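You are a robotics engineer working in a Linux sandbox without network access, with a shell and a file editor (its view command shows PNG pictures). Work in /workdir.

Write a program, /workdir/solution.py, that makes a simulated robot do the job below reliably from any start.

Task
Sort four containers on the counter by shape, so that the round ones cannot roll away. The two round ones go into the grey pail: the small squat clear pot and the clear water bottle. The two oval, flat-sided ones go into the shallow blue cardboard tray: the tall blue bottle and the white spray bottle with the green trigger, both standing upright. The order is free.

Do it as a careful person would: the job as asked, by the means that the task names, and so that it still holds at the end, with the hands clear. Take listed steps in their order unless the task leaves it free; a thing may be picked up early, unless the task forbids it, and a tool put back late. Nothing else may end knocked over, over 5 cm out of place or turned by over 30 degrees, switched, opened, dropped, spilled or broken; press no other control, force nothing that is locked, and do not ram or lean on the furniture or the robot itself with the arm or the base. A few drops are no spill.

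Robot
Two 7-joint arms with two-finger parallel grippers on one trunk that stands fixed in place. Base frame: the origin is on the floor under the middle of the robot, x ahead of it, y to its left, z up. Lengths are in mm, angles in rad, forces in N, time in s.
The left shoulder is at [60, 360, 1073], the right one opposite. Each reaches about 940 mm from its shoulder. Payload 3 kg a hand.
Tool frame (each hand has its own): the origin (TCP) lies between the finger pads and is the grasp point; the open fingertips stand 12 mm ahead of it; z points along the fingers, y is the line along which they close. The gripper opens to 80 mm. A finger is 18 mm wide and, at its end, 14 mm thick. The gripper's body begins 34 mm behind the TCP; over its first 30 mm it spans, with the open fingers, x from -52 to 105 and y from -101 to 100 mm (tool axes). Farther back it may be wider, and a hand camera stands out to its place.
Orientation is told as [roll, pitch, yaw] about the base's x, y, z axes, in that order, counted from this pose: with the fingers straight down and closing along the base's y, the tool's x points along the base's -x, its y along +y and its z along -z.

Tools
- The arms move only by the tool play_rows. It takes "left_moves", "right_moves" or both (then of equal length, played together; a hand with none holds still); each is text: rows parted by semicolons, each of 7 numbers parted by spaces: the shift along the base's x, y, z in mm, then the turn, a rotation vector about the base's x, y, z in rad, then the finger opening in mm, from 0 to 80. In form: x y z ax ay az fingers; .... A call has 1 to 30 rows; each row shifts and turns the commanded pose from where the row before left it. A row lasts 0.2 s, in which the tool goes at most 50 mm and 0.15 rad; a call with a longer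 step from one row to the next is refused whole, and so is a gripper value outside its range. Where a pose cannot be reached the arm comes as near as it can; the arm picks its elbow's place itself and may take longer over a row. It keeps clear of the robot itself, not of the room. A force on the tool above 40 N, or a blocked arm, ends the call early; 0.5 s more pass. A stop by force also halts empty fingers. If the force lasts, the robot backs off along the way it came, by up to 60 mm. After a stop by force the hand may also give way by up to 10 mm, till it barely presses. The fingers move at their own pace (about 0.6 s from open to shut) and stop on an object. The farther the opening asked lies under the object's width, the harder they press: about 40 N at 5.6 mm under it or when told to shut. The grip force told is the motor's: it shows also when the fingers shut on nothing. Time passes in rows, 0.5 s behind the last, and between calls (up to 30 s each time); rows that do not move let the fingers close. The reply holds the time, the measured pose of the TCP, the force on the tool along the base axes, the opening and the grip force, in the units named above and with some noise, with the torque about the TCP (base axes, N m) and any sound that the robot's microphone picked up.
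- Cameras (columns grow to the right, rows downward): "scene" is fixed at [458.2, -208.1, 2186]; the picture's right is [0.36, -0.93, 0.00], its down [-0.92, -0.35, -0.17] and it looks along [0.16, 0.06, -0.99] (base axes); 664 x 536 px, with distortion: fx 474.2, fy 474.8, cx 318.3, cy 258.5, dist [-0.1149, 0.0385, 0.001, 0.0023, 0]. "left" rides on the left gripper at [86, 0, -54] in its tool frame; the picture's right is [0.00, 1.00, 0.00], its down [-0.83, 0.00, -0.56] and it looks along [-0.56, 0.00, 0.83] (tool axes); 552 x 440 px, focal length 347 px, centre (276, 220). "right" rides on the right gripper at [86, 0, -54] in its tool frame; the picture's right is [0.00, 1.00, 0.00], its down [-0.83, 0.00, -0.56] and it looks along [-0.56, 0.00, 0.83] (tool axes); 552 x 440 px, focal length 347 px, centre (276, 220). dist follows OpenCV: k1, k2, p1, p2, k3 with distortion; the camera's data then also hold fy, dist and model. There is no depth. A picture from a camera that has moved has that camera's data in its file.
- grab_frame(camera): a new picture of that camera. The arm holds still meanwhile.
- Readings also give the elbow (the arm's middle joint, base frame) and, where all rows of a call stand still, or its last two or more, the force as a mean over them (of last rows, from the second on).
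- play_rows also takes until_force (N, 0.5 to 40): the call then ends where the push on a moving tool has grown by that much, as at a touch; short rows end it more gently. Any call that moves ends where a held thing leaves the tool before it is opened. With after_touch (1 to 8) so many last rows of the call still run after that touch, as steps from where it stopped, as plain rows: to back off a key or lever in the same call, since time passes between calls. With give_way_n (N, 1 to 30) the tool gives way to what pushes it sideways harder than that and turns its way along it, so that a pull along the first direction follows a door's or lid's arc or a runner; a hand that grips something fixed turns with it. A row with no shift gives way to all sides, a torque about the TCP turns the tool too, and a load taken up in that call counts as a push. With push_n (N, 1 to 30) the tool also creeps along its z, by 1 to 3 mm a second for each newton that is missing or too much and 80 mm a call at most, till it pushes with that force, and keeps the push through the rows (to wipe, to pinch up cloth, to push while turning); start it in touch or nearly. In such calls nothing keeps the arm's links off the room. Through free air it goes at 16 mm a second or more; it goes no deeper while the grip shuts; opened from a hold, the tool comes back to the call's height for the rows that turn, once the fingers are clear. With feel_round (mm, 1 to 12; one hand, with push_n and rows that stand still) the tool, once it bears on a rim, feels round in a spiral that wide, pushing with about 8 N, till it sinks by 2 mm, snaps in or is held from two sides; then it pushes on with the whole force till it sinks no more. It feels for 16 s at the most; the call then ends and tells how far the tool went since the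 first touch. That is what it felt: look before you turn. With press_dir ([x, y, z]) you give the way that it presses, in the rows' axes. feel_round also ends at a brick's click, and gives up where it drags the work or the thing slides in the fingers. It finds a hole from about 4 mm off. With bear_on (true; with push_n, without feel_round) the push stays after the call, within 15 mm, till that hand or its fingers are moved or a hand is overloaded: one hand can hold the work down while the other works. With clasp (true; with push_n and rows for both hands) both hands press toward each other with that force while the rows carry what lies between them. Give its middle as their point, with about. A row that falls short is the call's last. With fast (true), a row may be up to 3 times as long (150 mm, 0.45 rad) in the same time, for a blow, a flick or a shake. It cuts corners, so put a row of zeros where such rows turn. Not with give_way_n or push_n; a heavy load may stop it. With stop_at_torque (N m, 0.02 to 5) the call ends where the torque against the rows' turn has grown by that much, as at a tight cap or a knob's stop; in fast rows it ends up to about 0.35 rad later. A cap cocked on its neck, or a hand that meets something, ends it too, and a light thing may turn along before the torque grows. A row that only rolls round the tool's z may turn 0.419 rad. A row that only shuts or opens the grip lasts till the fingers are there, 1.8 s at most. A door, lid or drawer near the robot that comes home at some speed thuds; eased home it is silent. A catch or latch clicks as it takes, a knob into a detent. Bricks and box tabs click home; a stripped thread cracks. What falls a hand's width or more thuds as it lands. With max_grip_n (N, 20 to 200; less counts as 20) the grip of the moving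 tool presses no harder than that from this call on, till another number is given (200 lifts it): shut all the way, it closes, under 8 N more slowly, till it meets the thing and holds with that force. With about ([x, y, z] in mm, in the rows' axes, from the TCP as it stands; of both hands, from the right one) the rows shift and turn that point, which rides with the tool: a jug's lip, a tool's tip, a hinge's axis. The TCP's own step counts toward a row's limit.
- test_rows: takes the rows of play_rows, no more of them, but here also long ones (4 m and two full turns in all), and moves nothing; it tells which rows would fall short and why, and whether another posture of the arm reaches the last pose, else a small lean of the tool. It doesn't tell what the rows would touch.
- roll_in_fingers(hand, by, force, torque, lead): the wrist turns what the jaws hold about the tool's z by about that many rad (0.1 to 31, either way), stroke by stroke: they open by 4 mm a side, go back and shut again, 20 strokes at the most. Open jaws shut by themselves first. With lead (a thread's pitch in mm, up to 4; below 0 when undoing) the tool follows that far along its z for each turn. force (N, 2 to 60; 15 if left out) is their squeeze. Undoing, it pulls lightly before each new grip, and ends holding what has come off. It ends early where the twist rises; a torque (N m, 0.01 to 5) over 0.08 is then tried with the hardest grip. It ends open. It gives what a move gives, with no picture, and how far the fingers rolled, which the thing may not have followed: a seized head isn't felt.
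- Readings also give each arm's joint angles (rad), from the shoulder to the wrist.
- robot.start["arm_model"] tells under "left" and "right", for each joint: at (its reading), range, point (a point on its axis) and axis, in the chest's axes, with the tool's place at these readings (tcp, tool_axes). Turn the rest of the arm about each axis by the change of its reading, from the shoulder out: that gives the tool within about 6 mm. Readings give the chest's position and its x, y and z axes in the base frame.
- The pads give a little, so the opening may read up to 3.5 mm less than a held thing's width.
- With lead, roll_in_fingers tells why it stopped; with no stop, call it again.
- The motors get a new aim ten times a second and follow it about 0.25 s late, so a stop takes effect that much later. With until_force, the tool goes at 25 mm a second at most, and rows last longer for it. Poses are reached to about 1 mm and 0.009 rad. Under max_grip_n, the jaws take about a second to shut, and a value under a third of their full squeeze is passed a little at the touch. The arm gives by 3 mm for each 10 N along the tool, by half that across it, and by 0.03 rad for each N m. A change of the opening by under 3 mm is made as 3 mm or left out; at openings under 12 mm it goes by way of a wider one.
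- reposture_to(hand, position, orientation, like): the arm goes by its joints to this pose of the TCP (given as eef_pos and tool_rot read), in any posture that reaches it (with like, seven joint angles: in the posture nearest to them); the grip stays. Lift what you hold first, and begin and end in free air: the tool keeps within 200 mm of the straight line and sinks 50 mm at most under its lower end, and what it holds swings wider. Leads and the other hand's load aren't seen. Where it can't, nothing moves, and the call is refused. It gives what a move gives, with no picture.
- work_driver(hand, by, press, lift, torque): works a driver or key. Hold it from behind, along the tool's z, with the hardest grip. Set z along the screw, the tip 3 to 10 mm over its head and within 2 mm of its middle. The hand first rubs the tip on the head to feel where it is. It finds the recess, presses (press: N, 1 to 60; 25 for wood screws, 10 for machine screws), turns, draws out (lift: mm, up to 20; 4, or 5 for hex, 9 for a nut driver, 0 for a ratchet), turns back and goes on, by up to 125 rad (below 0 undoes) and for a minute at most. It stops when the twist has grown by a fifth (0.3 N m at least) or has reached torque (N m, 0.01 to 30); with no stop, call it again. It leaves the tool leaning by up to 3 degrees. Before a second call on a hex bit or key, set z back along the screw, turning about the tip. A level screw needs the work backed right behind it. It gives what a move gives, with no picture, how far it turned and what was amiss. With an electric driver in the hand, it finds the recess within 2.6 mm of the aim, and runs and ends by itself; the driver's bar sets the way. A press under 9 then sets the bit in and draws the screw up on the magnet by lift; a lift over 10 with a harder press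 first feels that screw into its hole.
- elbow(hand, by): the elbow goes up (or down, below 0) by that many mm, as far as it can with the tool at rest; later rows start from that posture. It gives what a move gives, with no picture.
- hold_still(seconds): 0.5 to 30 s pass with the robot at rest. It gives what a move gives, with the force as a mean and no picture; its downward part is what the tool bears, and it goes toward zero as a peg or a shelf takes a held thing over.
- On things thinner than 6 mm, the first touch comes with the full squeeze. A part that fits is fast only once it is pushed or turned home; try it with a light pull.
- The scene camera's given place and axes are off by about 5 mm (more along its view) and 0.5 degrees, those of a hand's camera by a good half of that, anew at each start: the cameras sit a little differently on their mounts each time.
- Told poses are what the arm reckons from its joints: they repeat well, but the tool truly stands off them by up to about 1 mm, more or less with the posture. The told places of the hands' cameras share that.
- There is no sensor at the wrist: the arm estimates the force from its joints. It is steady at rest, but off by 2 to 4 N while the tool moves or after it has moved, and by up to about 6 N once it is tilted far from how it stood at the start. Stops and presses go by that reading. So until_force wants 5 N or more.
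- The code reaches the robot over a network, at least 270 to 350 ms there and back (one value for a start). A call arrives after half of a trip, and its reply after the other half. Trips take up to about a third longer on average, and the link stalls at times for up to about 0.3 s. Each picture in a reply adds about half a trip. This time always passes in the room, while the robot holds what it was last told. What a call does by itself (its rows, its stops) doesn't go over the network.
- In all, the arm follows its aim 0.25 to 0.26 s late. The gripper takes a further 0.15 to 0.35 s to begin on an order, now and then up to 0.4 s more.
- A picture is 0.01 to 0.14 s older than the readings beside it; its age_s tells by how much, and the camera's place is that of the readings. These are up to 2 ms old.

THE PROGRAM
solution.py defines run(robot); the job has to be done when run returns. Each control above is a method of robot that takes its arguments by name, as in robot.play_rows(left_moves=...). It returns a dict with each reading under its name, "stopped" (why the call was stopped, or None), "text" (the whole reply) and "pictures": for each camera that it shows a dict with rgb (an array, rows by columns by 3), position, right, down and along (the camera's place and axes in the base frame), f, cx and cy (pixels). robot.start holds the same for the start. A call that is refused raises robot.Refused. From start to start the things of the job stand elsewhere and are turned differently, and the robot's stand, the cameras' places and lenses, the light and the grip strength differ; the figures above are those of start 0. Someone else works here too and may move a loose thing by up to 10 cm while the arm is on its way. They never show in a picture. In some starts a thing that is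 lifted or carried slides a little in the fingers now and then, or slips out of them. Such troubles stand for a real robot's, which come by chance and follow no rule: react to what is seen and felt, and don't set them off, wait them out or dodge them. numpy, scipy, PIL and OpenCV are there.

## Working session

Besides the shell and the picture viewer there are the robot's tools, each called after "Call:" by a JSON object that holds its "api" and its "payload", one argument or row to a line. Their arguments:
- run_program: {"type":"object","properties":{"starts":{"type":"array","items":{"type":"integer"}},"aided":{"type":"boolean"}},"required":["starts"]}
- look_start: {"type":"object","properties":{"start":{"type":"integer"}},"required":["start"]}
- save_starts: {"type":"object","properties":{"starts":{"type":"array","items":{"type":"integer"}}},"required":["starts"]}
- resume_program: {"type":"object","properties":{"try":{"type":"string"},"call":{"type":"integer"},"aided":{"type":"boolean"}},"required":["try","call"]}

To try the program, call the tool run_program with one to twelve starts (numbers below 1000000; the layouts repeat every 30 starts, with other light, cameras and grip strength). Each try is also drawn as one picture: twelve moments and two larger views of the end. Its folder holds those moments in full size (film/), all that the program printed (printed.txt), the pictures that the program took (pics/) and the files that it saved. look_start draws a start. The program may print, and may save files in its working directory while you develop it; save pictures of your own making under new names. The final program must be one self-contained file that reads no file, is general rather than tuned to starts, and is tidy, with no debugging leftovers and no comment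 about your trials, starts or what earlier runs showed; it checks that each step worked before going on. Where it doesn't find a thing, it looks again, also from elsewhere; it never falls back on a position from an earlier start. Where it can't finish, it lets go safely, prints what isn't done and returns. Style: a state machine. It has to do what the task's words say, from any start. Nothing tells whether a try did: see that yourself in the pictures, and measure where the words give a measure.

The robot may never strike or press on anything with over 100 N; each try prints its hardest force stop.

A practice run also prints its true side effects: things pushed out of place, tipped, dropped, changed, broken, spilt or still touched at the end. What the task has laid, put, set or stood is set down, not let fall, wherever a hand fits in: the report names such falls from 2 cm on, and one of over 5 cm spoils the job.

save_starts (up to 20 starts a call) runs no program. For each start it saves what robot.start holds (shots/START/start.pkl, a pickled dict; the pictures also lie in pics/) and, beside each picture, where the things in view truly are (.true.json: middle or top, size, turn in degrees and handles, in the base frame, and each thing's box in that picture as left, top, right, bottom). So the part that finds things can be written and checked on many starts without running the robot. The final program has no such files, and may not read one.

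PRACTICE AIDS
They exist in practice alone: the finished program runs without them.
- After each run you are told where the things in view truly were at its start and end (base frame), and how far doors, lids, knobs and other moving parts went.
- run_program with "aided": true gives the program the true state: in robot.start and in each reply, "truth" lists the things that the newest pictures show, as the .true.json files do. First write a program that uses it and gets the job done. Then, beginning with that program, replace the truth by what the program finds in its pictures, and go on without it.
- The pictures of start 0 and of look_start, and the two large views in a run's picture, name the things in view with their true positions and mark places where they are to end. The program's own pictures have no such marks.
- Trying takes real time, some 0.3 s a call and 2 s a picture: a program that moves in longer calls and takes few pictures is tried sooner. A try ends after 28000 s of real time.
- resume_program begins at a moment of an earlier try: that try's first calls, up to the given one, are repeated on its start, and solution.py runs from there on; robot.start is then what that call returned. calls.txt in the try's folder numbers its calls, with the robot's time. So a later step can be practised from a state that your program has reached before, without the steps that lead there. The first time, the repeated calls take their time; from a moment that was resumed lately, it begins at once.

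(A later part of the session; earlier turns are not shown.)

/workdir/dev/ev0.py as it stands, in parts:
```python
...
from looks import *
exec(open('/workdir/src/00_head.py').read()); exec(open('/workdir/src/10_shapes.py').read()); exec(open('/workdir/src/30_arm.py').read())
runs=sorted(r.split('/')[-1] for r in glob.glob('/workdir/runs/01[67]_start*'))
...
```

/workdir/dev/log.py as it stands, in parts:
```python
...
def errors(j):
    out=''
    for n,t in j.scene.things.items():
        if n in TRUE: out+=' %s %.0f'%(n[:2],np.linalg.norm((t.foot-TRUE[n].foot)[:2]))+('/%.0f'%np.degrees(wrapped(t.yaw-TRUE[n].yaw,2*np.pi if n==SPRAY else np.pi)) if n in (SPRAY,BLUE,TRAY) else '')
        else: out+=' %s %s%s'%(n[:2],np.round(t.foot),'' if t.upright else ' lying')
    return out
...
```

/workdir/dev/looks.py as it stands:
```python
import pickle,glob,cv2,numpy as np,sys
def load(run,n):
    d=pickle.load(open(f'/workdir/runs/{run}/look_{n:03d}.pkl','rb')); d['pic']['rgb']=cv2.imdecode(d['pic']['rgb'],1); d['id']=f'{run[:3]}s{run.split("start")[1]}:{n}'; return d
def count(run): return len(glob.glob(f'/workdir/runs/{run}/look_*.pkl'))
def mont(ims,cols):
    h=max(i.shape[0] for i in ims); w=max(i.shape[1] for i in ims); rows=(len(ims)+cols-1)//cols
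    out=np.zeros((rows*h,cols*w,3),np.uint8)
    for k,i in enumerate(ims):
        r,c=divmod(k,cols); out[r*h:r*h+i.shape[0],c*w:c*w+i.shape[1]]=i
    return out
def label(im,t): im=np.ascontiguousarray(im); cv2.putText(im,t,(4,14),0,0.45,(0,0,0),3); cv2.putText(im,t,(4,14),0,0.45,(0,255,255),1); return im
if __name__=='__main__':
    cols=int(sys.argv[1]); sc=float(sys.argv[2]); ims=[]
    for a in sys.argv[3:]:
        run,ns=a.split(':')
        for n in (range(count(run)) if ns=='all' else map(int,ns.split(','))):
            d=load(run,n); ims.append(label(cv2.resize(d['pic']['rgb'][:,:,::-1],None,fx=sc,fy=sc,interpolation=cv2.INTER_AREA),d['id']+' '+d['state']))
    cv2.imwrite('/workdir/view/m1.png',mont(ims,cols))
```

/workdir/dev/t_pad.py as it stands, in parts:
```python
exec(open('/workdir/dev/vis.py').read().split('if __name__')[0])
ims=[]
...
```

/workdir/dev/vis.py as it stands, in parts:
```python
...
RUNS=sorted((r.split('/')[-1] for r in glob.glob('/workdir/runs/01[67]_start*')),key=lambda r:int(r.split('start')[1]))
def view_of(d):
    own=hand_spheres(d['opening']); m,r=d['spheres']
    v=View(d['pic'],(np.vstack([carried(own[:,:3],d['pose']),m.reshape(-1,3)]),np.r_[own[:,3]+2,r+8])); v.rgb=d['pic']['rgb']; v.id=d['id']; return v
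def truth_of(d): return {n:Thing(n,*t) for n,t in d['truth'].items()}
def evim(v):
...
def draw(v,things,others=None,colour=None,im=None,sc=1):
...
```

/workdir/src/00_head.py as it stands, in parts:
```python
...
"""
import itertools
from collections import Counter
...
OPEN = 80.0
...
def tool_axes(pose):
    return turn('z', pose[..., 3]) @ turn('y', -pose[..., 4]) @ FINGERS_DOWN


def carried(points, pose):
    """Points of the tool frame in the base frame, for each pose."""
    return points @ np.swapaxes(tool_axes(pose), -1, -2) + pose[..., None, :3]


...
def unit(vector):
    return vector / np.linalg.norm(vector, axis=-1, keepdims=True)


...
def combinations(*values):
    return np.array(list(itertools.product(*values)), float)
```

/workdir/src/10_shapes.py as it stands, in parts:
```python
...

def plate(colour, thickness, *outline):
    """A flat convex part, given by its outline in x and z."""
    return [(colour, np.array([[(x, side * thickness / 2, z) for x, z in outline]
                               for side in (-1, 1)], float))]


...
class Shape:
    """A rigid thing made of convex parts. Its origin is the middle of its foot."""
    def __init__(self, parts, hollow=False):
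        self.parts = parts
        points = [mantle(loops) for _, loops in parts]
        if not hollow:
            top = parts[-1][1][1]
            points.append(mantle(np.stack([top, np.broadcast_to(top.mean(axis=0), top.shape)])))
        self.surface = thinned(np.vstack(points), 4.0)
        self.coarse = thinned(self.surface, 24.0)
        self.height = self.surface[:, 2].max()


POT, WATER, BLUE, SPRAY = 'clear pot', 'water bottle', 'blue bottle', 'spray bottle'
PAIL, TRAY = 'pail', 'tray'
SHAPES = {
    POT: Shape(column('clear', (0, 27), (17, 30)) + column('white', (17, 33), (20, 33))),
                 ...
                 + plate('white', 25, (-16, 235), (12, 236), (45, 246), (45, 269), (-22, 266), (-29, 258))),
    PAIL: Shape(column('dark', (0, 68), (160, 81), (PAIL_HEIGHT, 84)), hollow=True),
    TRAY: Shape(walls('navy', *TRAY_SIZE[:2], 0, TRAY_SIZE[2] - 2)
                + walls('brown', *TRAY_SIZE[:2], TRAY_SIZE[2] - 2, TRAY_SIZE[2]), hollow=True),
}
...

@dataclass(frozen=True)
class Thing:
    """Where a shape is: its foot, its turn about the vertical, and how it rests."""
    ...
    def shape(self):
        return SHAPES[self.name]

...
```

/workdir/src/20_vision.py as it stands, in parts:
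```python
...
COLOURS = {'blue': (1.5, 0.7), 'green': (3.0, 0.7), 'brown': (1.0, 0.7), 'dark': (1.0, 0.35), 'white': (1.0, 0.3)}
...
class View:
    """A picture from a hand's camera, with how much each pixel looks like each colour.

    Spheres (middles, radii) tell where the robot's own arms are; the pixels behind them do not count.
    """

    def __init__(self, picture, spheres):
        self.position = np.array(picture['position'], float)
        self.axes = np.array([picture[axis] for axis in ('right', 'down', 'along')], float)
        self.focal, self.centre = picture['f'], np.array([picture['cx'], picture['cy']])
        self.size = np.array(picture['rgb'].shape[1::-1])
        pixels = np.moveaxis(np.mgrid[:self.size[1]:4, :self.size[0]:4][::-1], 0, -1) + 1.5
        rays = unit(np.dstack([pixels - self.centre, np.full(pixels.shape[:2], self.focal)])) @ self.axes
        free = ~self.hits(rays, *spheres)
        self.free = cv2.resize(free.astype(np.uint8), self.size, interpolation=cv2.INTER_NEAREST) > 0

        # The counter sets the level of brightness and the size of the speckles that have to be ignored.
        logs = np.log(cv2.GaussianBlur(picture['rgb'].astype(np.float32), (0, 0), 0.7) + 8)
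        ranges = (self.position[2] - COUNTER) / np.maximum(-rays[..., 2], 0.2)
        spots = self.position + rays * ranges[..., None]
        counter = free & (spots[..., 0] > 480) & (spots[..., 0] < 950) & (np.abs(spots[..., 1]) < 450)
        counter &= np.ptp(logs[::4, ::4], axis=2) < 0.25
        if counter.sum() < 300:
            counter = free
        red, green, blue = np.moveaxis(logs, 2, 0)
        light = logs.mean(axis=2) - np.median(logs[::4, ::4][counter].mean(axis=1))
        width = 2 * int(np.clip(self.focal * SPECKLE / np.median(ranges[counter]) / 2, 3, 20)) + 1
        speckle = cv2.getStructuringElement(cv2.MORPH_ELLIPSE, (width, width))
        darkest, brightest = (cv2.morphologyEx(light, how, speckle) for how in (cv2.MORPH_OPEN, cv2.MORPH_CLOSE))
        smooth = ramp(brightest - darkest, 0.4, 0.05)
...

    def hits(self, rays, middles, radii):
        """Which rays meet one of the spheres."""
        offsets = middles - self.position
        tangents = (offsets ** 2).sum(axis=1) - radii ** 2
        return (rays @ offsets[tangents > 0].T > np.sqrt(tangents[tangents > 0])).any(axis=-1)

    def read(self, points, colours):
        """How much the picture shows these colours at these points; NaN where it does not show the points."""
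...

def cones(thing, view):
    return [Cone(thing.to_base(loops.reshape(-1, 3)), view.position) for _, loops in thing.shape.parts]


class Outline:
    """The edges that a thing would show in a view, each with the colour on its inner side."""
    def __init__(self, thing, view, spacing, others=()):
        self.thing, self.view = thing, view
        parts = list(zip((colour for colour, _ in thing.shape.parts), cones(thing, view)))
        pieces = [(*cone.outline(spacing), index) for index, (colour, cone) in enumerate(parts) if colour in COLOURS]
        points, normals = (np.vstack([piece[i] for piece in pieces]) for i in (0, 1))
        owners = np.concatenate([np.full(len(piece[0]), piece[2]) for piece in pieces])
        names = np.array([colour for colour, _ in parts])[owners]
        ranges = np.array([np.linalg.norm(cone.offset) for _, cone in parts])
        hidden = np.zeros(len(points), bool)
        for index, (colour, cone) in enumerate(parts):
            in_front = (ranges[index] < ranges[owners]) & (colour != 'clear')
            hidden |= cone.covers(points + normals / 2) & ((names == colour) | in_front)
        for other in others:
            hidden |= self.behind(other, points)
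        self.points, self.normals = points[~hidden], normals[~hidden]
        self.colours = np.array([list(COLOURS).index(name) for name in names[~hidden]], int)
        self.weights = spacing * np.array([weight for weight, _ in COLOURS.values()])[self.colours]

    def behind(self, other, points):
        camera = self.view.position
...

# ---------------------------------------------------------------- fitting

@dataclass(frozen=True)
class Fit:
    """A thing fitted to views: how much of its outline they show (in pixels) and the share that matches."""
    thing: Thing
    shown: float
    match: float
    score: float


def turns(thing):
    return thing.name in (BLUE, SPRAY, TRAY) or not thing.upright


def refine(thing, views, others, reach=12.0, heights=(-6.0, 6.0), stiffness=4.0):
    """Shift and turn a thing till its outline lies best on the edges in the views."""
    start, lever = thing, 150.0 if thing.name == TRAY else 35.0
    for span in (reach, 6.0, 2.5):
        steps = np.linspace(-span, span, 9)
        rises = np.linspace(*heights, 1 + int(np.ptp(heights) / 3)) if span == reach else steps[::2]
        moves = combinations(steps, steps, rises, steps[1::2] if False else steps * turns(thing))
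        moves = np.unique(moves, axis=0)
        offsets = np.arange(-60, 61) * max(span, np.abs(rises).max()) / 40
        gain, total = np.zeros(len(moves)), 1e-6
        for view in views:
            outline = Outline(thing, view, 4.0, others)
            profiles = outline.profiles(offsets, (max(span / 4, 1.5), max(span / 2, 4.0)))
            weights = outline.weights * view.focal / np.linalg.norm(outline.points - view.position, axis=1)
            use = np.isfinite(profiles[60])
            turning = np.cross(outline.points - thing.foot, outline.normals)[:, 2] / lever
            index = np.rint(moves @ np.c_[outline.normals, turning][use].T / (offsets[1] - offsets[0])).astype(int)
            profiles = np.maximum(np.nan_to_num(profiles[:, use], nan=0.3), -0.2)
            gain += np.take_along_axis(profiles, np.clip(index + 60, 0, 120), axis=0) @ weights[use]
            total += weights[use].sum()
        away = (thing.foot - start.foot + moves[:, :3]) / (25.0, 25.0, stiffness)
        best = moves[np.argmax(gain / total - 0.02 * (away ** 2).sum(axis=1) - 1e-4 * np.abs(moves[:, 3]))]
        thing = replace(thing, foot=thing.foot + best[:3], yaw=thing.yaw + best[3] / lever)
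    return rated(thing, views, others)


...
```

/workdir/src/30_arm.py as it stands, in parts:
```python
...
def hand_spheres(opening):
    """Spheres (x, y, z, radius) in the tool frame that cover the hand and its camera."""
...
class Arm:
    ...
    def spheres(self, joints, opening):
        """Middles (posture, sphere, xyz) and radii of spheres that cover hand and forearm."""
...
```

View /workdir/view/m1.png

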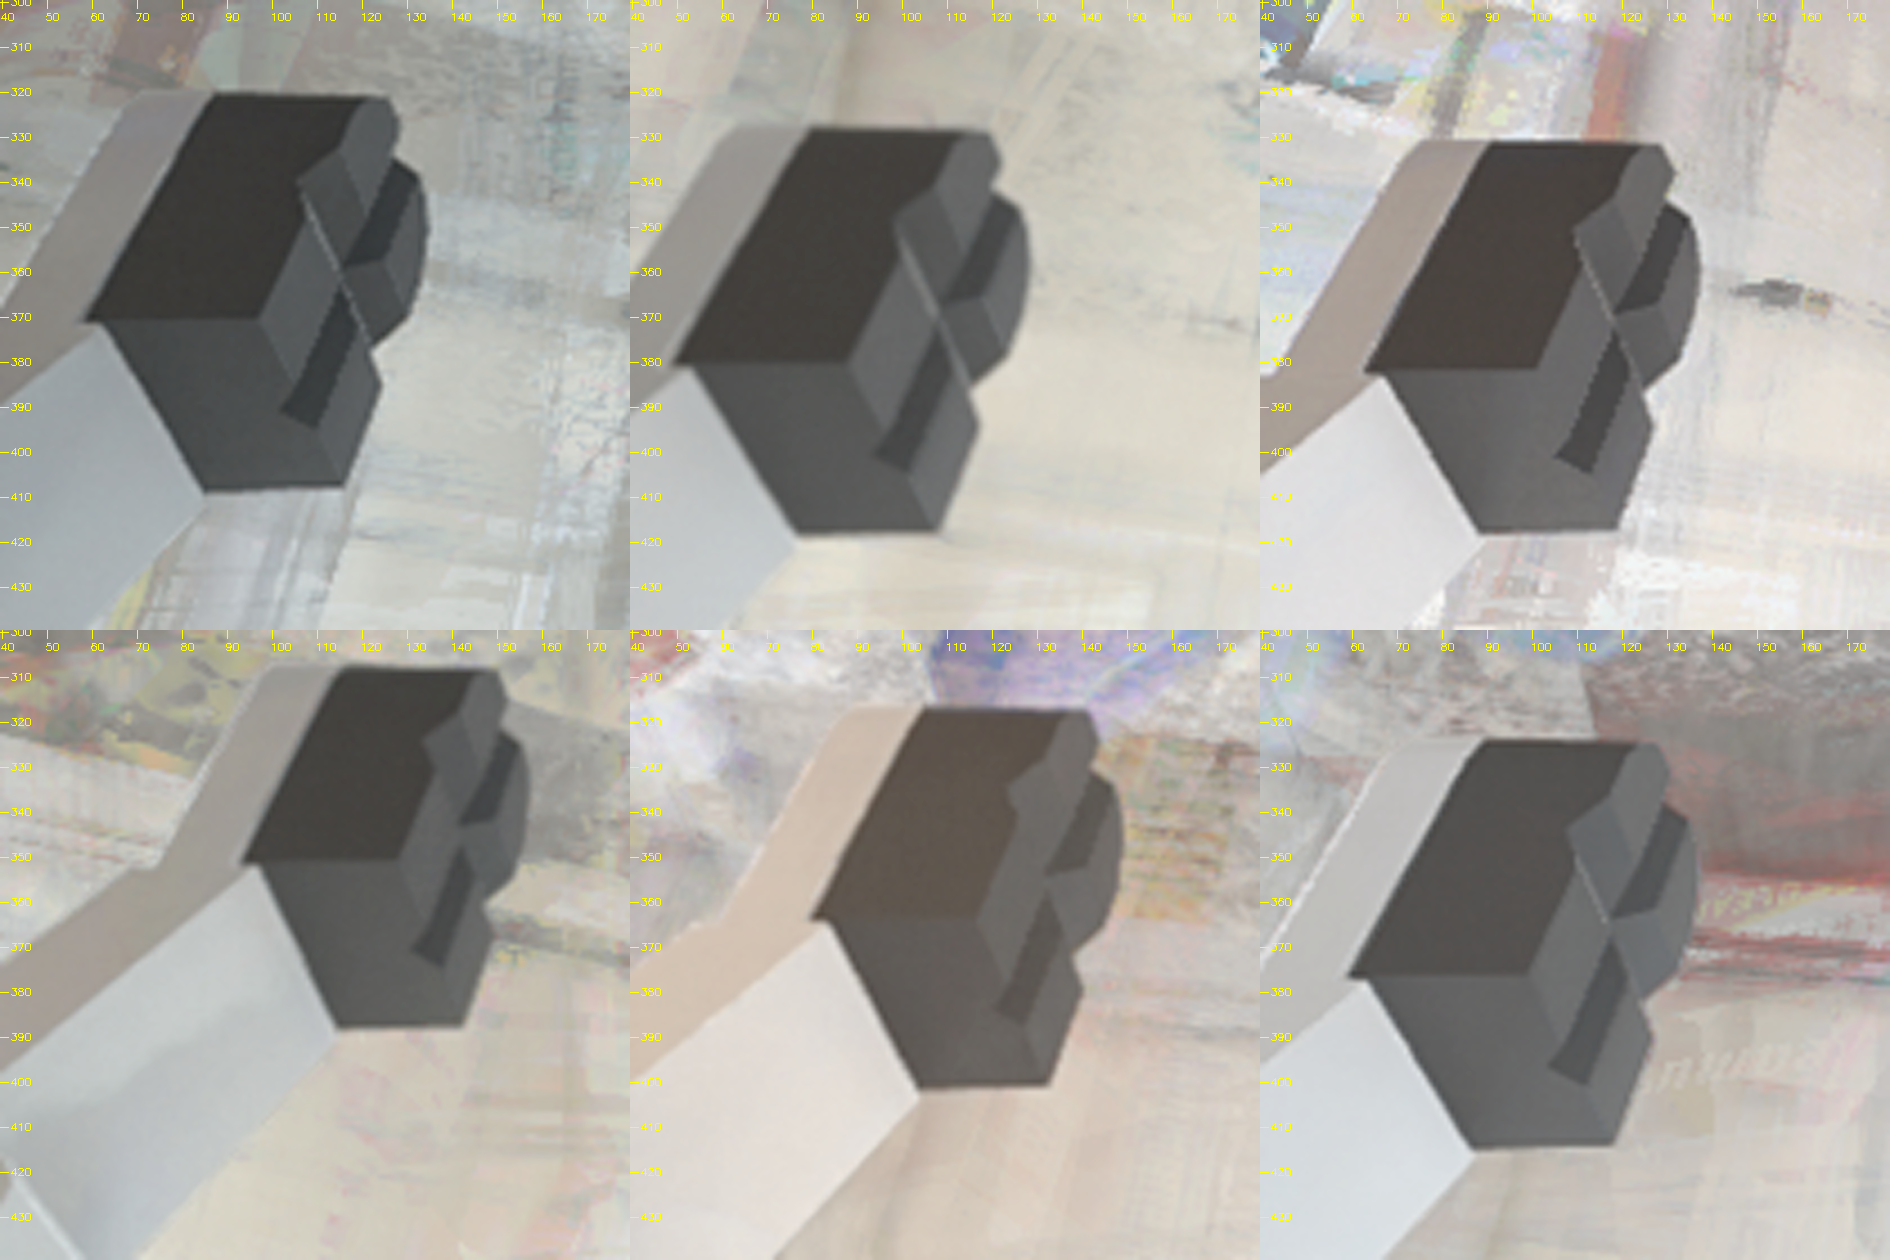

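```bash
cd /workdir && python3 - <<'EOF'
s=open('src/20_vision.py').read()
s=s[:s.index("# ---------------------------------------------------------------- fitting")]+'''# ---------------------------------------------------------------- fitting

@dataclass(frozen=True)
class Fit:
    """A thing fitted to views: how much of its outline they show (in pixels) and the share that matches."""
    thing: Thing
    shown: float
    match: float
    score: float


def refine(thing, views, others, reach):
    """Move a thing till its outline lies best on the edges in the views.

    The reach is given along x, y and z, and for the turn about the vertical as the way of the thing's ends.
    """
    start, reach, lever = thing, np.array(reach, float), thing.shape.radius
    for spans in (reach, np.minimum(reach, 6), np.minimum(reach, 2.5)):
        moves = combinations(*(np.unique(np.linspace(-span, span, 1 + 2 * int(max(span / 3, 5)))) for span in spans))
        span = spans.max()
        offsets = np.arange(-60, 61) * span / 40
        gain, total = np.zeros(len(moves)), 1.0
        for view in views:
            outline = Outline(thing, view, 4.0, others)
            profiles = outline.profiles(offsets, np.clip(span / np.array([4, 2]), (1.2, 3), (4, 8)))
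            use = np.isfinite(profiles[60])
            turning = np.cross(outline.points - thing.foot, outline.normals)[:, 2] / lever
            index = np.rint(moves @ np.c_[outline.normals, turning][use].T * 40 / span).astype(int)
            profiles = np.maximum(np.nan_to_num(profiles[:, use], nan=0.3), -0.2)
            gain += np.take_along_axis(profiles, np.clip(index + 60, 0, 120), axis=0) @ outline.sizes[use]
            total += outline.sizes[use].sum()
        away = (moves + np.r_[thing.foot - start.foot, lever * (thing.yaw - start.yaw)]) / (reach + 1)
        best = moves[np.argmax(gain / total - 0.02 * (away ** 2).sum(axis=1))]
        thing = replace(thing, foot=thing.foot + best[:3], yaw=thing.yaw + best[3] / lever)
    return rated(thing, views, others)


def rated(thing, views, others):
    shown = matched = score = 0.0
    for view in views:
        outline = Outline(thing, view, 4.0, others)
        edges = outline.profiles(np.arange(-2.0, 2.1), (4.0,)).max(axis=0)
        use = np.isfinite(edges)
        edges = np.maximum(edges[use], 0)
        shown, matched = shown + outline.sizes[use].sum(), matched + outline.sizes[use] @ edges
        score += outline.weights[use] @ (edges - 0.35)
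    return Fit(thing, shown, matched / max(shown, 1), score)


class Camera:
    """A hand's camera. It sits a little off its told place, which the open finger pads in its pictures reveal."""

    def __init__(self):
        self.errors = []

    def view(self, picture, tcp, axes, opening, spheres):
        view = View(picture)
        if opening > OPEN - 1:
            pads = refine(Thing(PADS, tcp, 0.0, axes), [view], (), (10, 10, 10, 0))
            if pads.match > 0.6:
                self.errors.append((tcp - pads.thing.foot) @ axes)
        if self.errors:
            view.position += axes @ np.median(self.errors, axis=0)
        view.hide(*spheres)
        return view
'''
s=s.replace('''    """A picture from a hand's camera, with how much each pixel looks like each colour.

    Spheres (middles, radii) tell where the robot's own arms are; the pixels behind them do not count.
    """

    def __init__(self, picture, spheres):''','''    """A picture from a hand's camera, with how much each pixel looks like each colour."""

    def __init__(self, picture):''')
s=s.replace("""        rays = unit(np.dstack([pixels - self.centre, np.full(pixels.shape[:2], self.focal)])) @ self.axes
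        free = ~self.hits(rays, *spheres)
        self.free = cv2.resize(free.astype(np.uint8), self.size, interpolation=cv2.INTER_NEAREST) > 0
""","""        self.rays = unit(np.dstack([pixels - self.centre, np.full(pixels.shape[:2], self.focal)])) @ self.axes
        self.free = np.ones(self.size[::-1], bool)
""")
s=s.replace("np.maximum(-rays[..., 2], 0.2)","np.maximum(-self.rays[..., 2], 0.2)").replace("self.position + rays * ranges","self.position + self.rays * ranges")
s=s.replace("counter = free & (spots","counter = (spots").replace("            counter = free\n","            counter[:] = True\n")
s=s.replace('''    def hits(self, rays, middles, radii):
        """Which rays meet one of the spheres."""
''','''    def hide(self, middles, radii):
        """Leave out the pixels that these spheres cover."""
''').replace("""        return (rays @ offsets[tangents > 0].T > np.sqrt(tangents[tangents > 0])).any(axis=-1)
""","""        covered = (self.rays @ offsets[tangents > 0].T > np.sqrt(tangents[tangents > 0])).any(axis=-1)
        self.free = cv2.resize(covered.astype(np.uint8), self.size, interpolation=cv2.INTER_NEAREST) == 0
""")
s=s.replace("""for weight, _ in COLOURS.values()])[self.colours]
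""","""for weight, _ in COLOURS.values()])[self.colours]
        self.sizes = self.weights * view.focal / np.linalg.norm(self.points - view.position, axis=1)
""")
s=s.replace("def cones(thing, view):","@functools.lru_cache(maxsize=64)\ndef cones(thing, view):")
open('src/20_vision.py','w').write(s)
s=open('src/00_head.py').read().replace("import itertools","import functools\nimport itertools"); open('src/00_head.py','w').write(s)
s=open('src/10_shapes.py').read()
s=s.replace("@dataclass(frozen=True)\nclass Thing","@dataclass(frozen=True, eq=False)\nclass Thing")
s=s.replace("""        self.height = self.surface[:, 2].max()
""","""        self.height, self.radius = self.surface[:, 2].max(), self.surface[:, 0].max()
""")
s=s.replace('''def plate(colour, thickness, *outline):
    """A flat convex part, given by its outline in x and z."""
    return [(colour, np.array([[(x, side * thickness / 2, z) for x, z in outline]
''','''def plate(colour, thickness, *outline, y=0.0):
    """A flat convex part, given by its outline in x and z."""
    return [(colour, np.array([[(x, y + side * thickness / 2, z) for x, z in outline]
''')
s=s.replace("PAIL, TRAY = 'pail', 'tray'\n","PAIL, TRAY, PADS = 'pail', 'tray', 'finger pads'\nPAD = ((9, -11), (9, 8), (4, 12), (-4, 12), (-9, 8), (-9, -11))\n")
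s=s.replace("hollow=True),\n}","hollow=True),\n    PADS: Shape(plate('dark', 8.6, *PAD, y=44.3) + plate('dark', 8.6, *PAD, y=-44.3)),\n}")
open('src/10_shapes.py','w').write(s)
s=open('dev/vis.py').read()
i=s.index("def view_of"); j=s.index("def truth_of")
s=s[:i]+'''CAMS={}
def view_of(d,cam=None):
    own=hand_spheres(d['opening']); m,r=d['spheres']; cam=cam or CAMS.setdefault((d['id'].split(':')[0],d['side']),Camera())
    v=cam.view(d['pic'],d['pose'][:3],tool_axes(d['pose']),d['opening'],(np.vstack([carried(own[:,:3],d['pose']),m.reshape(-1,3)]),np.r_[own[:,3]+2,r+8])); v.rgb=d['pic']['rgb']; v.id=d['id']; return v
def turns(t): return t.name in (BLUE,SPRAY,TRAY) or not t.upright
'''+s[j:]
open('dev/vis.py','w').write(s)
EOF
cat > dev/t_pad2.py <<'EOF'
exec(open('/workdir/dev/vis.py').read().split('if __name__')[0])
np.set_printoptions(precision=1,suppress=True,linewidth=200)
ims=[];A=[]
for run in RUNS:
    E={'left':[],'right':[]}
    for n in range(count(run)):
        d=load(run,n)
        if d['opening']<79: continue
        v=View(d['pic']); v.rgb=d['pic']['rgb']; v.id=d['id']; ax=tool_axes(d['pose']); f=refine(Thing(PADS,d['pose'][:3],0.0,ax),[v],(),(10,10,10,0))
        E[d['side']].append(np.r_[(d['pose'][:3]-f.thing.foot)@ax,10*f.match])
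        if n==1 and len(ims)<8: ims.append(draw(v,[f.thing],sc=1.8)[500:])
    print(run,*[f"{np.median(e,axis=0)} sd{np.std(e,axis=0)} first{e[0]}" for e in E.values()]); A+=[np.median(e,axis=0) for e in E.values()]
print(np.mean(A,axis=0),np.std(A,axis=0))
cv2.imwrite('/workdir/view/m1.png',mont(ims,2))
EOF
python3 dev/t_pad2.py
```

```text
016_start2 [ 0.2  2.9 -6.7  8.6] sd[0.7 0.5 2.1 0.4] first[ 0.5  3.3 -6.7  8.6] [-3.5  2.6 -2.6  8.6] sd[1.6 0.9 3.5 0.6] first[-3.3  2.7 -6.1  8.8]
016_start4 [2.6 0.8 1.1 8.9] sd[0.7 0.4 2.6 0.3] first[ 3.1  1.4 -4.1  8.4] [-2.   4.6  2.   8.7] sd[0.4 0.4 1.6 0.5] first[-2.3  4.6  1.8  8.8]
016_start6 [-4.3  0.1 -2.1  8.9] sd[0.7 0.4 2.6 0.4] first[-4.6  0.2 -1.7  8.8] [ 1.6  4.1 -0.8  9. ] sd[0.9 0.4 2.5 0.7] first[ 2.   4.2 -5.7  8.8]
016_start10 [ 0.8  0.2 -8.4  9.1] sd[1.8 0.9 3.4 0.5] first[ 1.5  0.3 -8.7  9.3] [  0.3  -0.6 -12.8   8.5] sd[2.8 1.2 3.5 0.7] first[  0.7  -1.  -12.5   8.7]
017_start11 [-1.5  1.5 -7.5  9.4] sd[0.7 0.4 1.2 0.6] first[-0.3  1.9 -7.7  9.5] [-1.   0.2 -8.4  8.7] sd[0.4 0.6 2.1 0.5] first[-1.3  0.5 -8.8  8.8]
017_start12 [ 2.4 -0.2 -3.8  8.2] sd[0.7 0.6 2.6 0.5] first[ 2.4  0.2 -3.6  8.1] [-3.   2.1 -0.8  9. ] sd[1.  0.5 2.4 0.7] first[-3.1  2.7  0.5  8.6]
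017_start13 [-4.4  2.4 -4.6  8.8] sd[0.7 0.5 2.3 0.3] first[-4.1  2.6 -4.7  9.1] [-3.1 -1.5 -8.   9. ] sd[0.7 0.5 2.7 0.7] first[-1.8 -2.2 -7.5  9.2]
017_start14 [ 1.1  1.2 -3.9  8.5] sd[1.5 0.8 1.9 0.6] first[-0.2  1.1 -3.9  8.4] [  3.5  -1.5 -10.6   8.7] sd[1.  0.5 2.5 0.5] first[  3.6  -1.5 -11.1   8.7]
017_start15 [ 0.9  2.8 -9.1  9. ] sd[0.5 0.4 1.7 0.2] first[ 1.6  3.7 -9.   9.3] [ 1.7 -0.3  0.   8.5] sd[1.  0.5 2.6 0.5] first[ 1.4 -0.4 -5.1  8.7]
017_start16 [-2.3  0.1  2.5  8.6] sd[0.5 0.5 2.4 0.5] first[-1.6  0.2 -1.2  8.6] [-5.8  1.8  0.5  9.1] sd[0.5 0.4 2.6 0.7] first[-5.1  2.3  1.7  9.2]
017_start17 [ 0.3 -0.5 -5.2  8.9] sd[0.5 0.3 2.3 0.4] first[ 0.7 -0.2 -5.4  9. ] [-1.2 -0.7 -8.9  9.3] sd[2.1 1.6 1.5 1.1] first[-1.4 -0.7 -9.5  8.9]
017_start18 [-6.8 -1.1  2.9  9.2] sd[0.5 0.4 2.7 0.5] first[-6.4 -1.7 -1.7  9.4] [-2.2 -2.1 -8.1  8.7] sd[2.2 1.2 3.  0.6] first[-1.6 -2.1 -8.8  9. ]
017_start19 [-0.2  0.2 -8.7  9.1] sd[0.6 0.3 2.3 0.7] first[ 0.5  0.1 -8.6  9.3] [-4.1 -1.5 -5.8  9. ] sd[0.5 0.6 2.3 0.3] first[-4.1 -1.5 -5.3  9.3]
[-1.2  0.7 -4.5  8.8] [2.6 1.8 4.4 0.3]
```

View /workdir/view/m1.png

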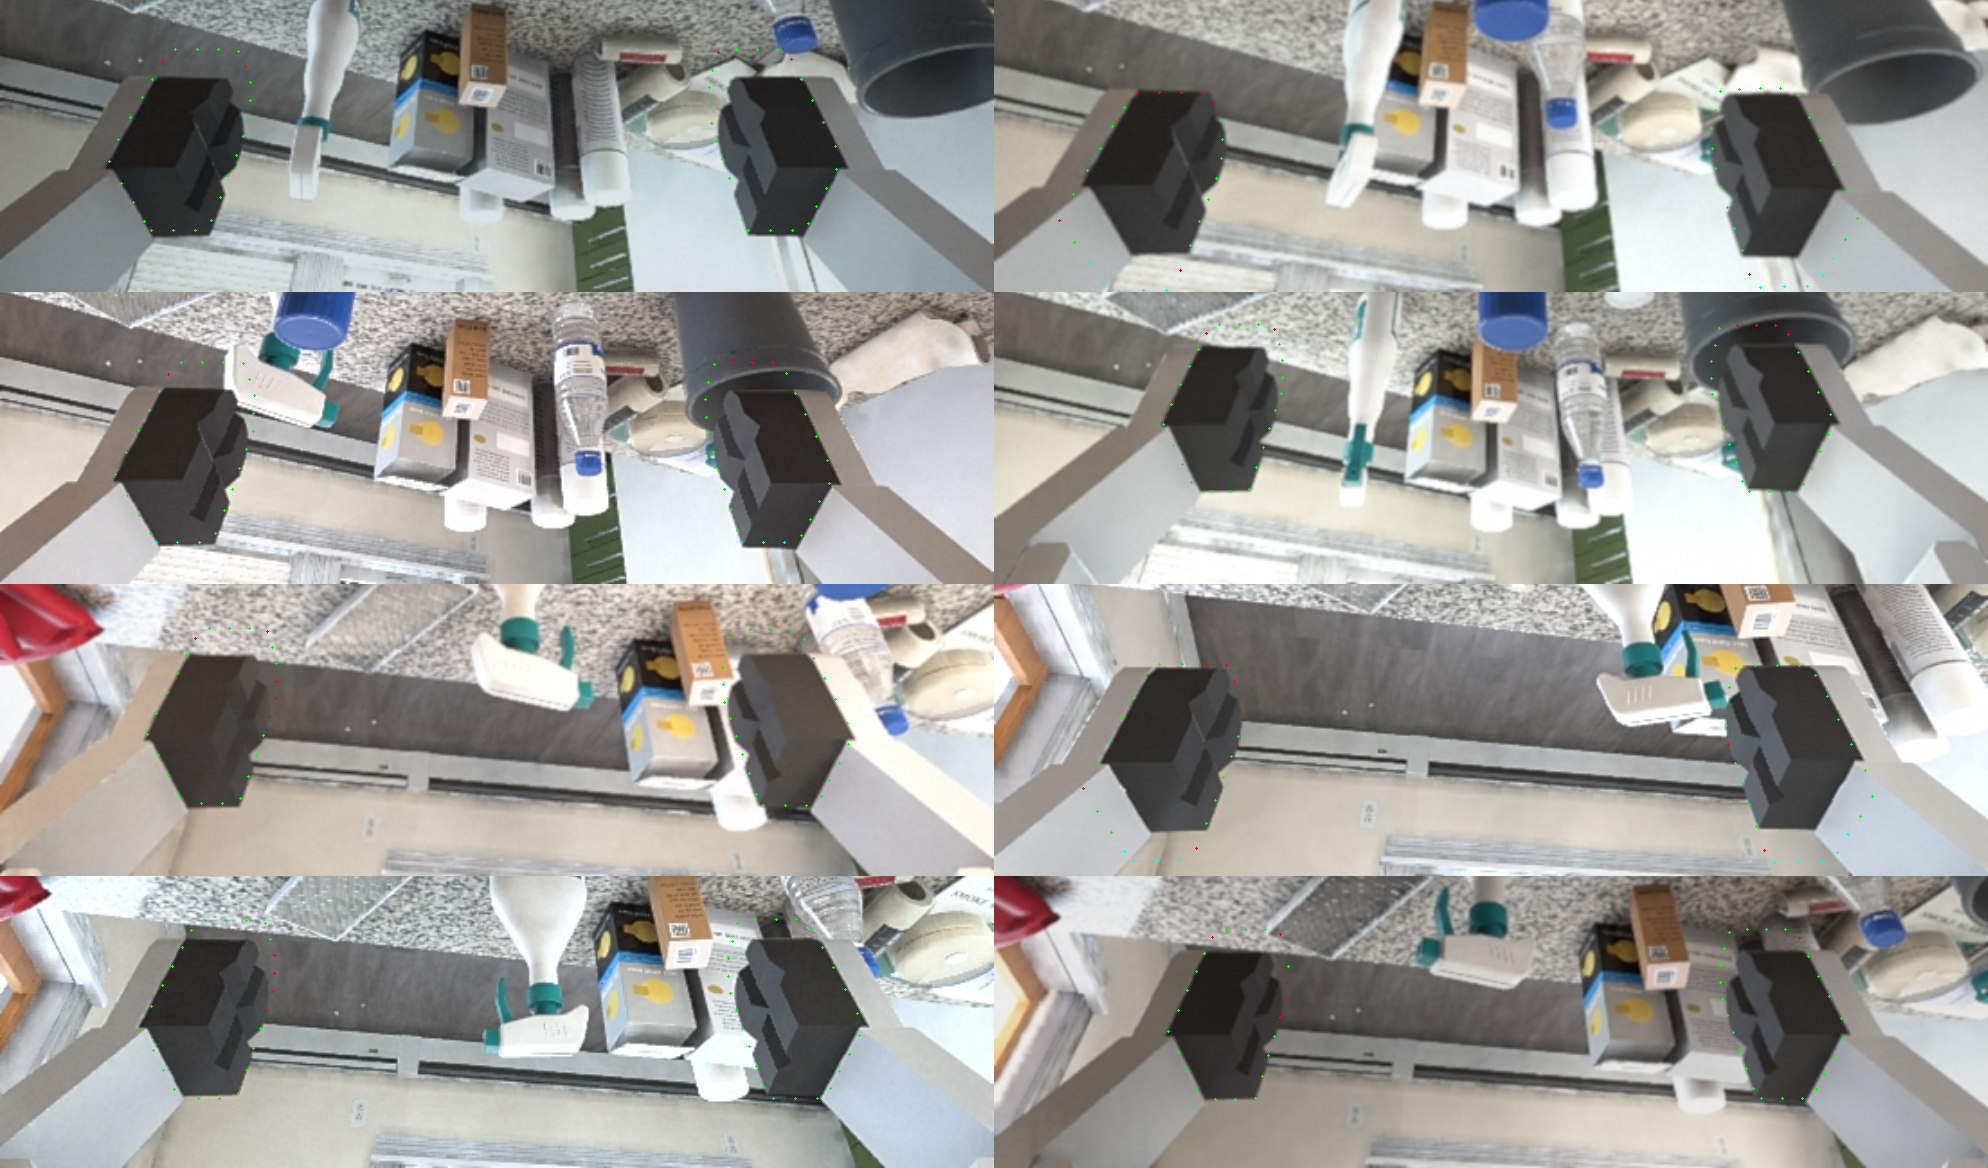

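```bash
cd /workdir && cat > dev/t_pad3.py <<'EOF'
exec(open('/workdir/dev/vis.py').read().split('if __name__')[0])
np.set_printoptions(precision=1,suppress=True,linewidth=200)
# A: outer front tip, B: outer front back, C: outer rear back, D: inner rear back, E: inner front back, F inner front tip, G widest
V=[[(87,320),(59,371),(85,409),(116,408),(97,370),(121,321),(134.5,350)],
   [(79,328),(49.5,380.5),(76,418.5),(108,418),(87.5,380),(114,328.5),(128,358)],
   [(90,331),(63,382),(88.5,418.5),(119,417.5),(101,381.5),(125,331.5),(137.5,360)],
   [(115,308),(93,351),(114,388),(142,388),(128,351),(146,309),(157,335)],
   [(104,317),(79.5,364),(103.5,402),(132.5,401),(116,364),(137,317),(149,346)],
   [(89,324),(59,376.5),(86.5,414.5),(118.5,414),(99,376),(124,324),(137,353)]]
out=[]
for run,vs in zip(RUNS,V):
    d=load(run,1); p=d['pic']; ax=tool_axes(d['pose']); C=(np.array(p['position'])-d['pose'][:3])@ax; A=np.array([p[k] for k in('right','down','along')])@ax
    P=[]
    for (u,v),x in zip(vs,(9,9,-9,-9,9,9,-6)):
        r=np.array([u-p['cx'],v-p['cy'],p['f']])@A; P.append(C+r*(x-C[0])/r[0])
    print(run,C,p['f'],np.array(P)[:,1:].tolist().__repr__()[:0],np.array(P)[:,1:].ravel()); out.append(P)
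print(np.mean(out,axis=0))
EOF
python3 dev/t_pad3.py
```

```text
016_start2 [ 87.3   0.5 -53.9] 346.8  [-53.   11.3 -52.8  -4.3 -52.   -4.2 -43.6  -3.9 -43.6  -4.  -43.2  11.  -43.3  12.2]
016_start4 [ 86.2  -0.7 -53.6] 346.8  [-54.3   8.3 -54.2  -6.9 -53.9  -6.8 -45.4  -6.7 -45.3  -6.8 -44.7   8.  -44.9   9.2]
016_start6 [ 86.3  -1.2 -53.5] 346.8  [-51.2   7.1 -51.2  -7.4 -50.8  -6.9 -42.8  -6.6 -42.3  -7.3 -41.8   7.  -42.2   8.5]
016_start10 [ 87.    0.2 -54.1] 346.8  [-46.9  14.9 -47.    0.6 -46.5   1.1 -38.5   1.1 -38.    0.6 -37.7  14.6 -38.1  17. ]
017_start11 [ 87.1  -0.5 -53.6] 346.8  [-49.7  12.3 -49.7  -2.4 -48.8  -2.3 -40.8  -2.  -40.6  -2.4 -40.3  12.4 -40.4  13.6]
017_start12 [ 86.4  -1.1 -53.3] 346.8  [-52.8   9.4 -53.   -6.  -52.   -5.9 -43.5  -5.8 -43.5  -5.9 -43.1   9.4 -43.4  10.8]
[[  9.  -51.3  10.6]
 [  9.  -51.3  -4.4]
 [ -9.  -50.7  -4.2]
 [ -9.  -42.4  -4. ]
 [  9.  -42.2  -4.3]
 [  9.  -41.8  10.4]
 [ -6.  -42.1  11.9]]
```

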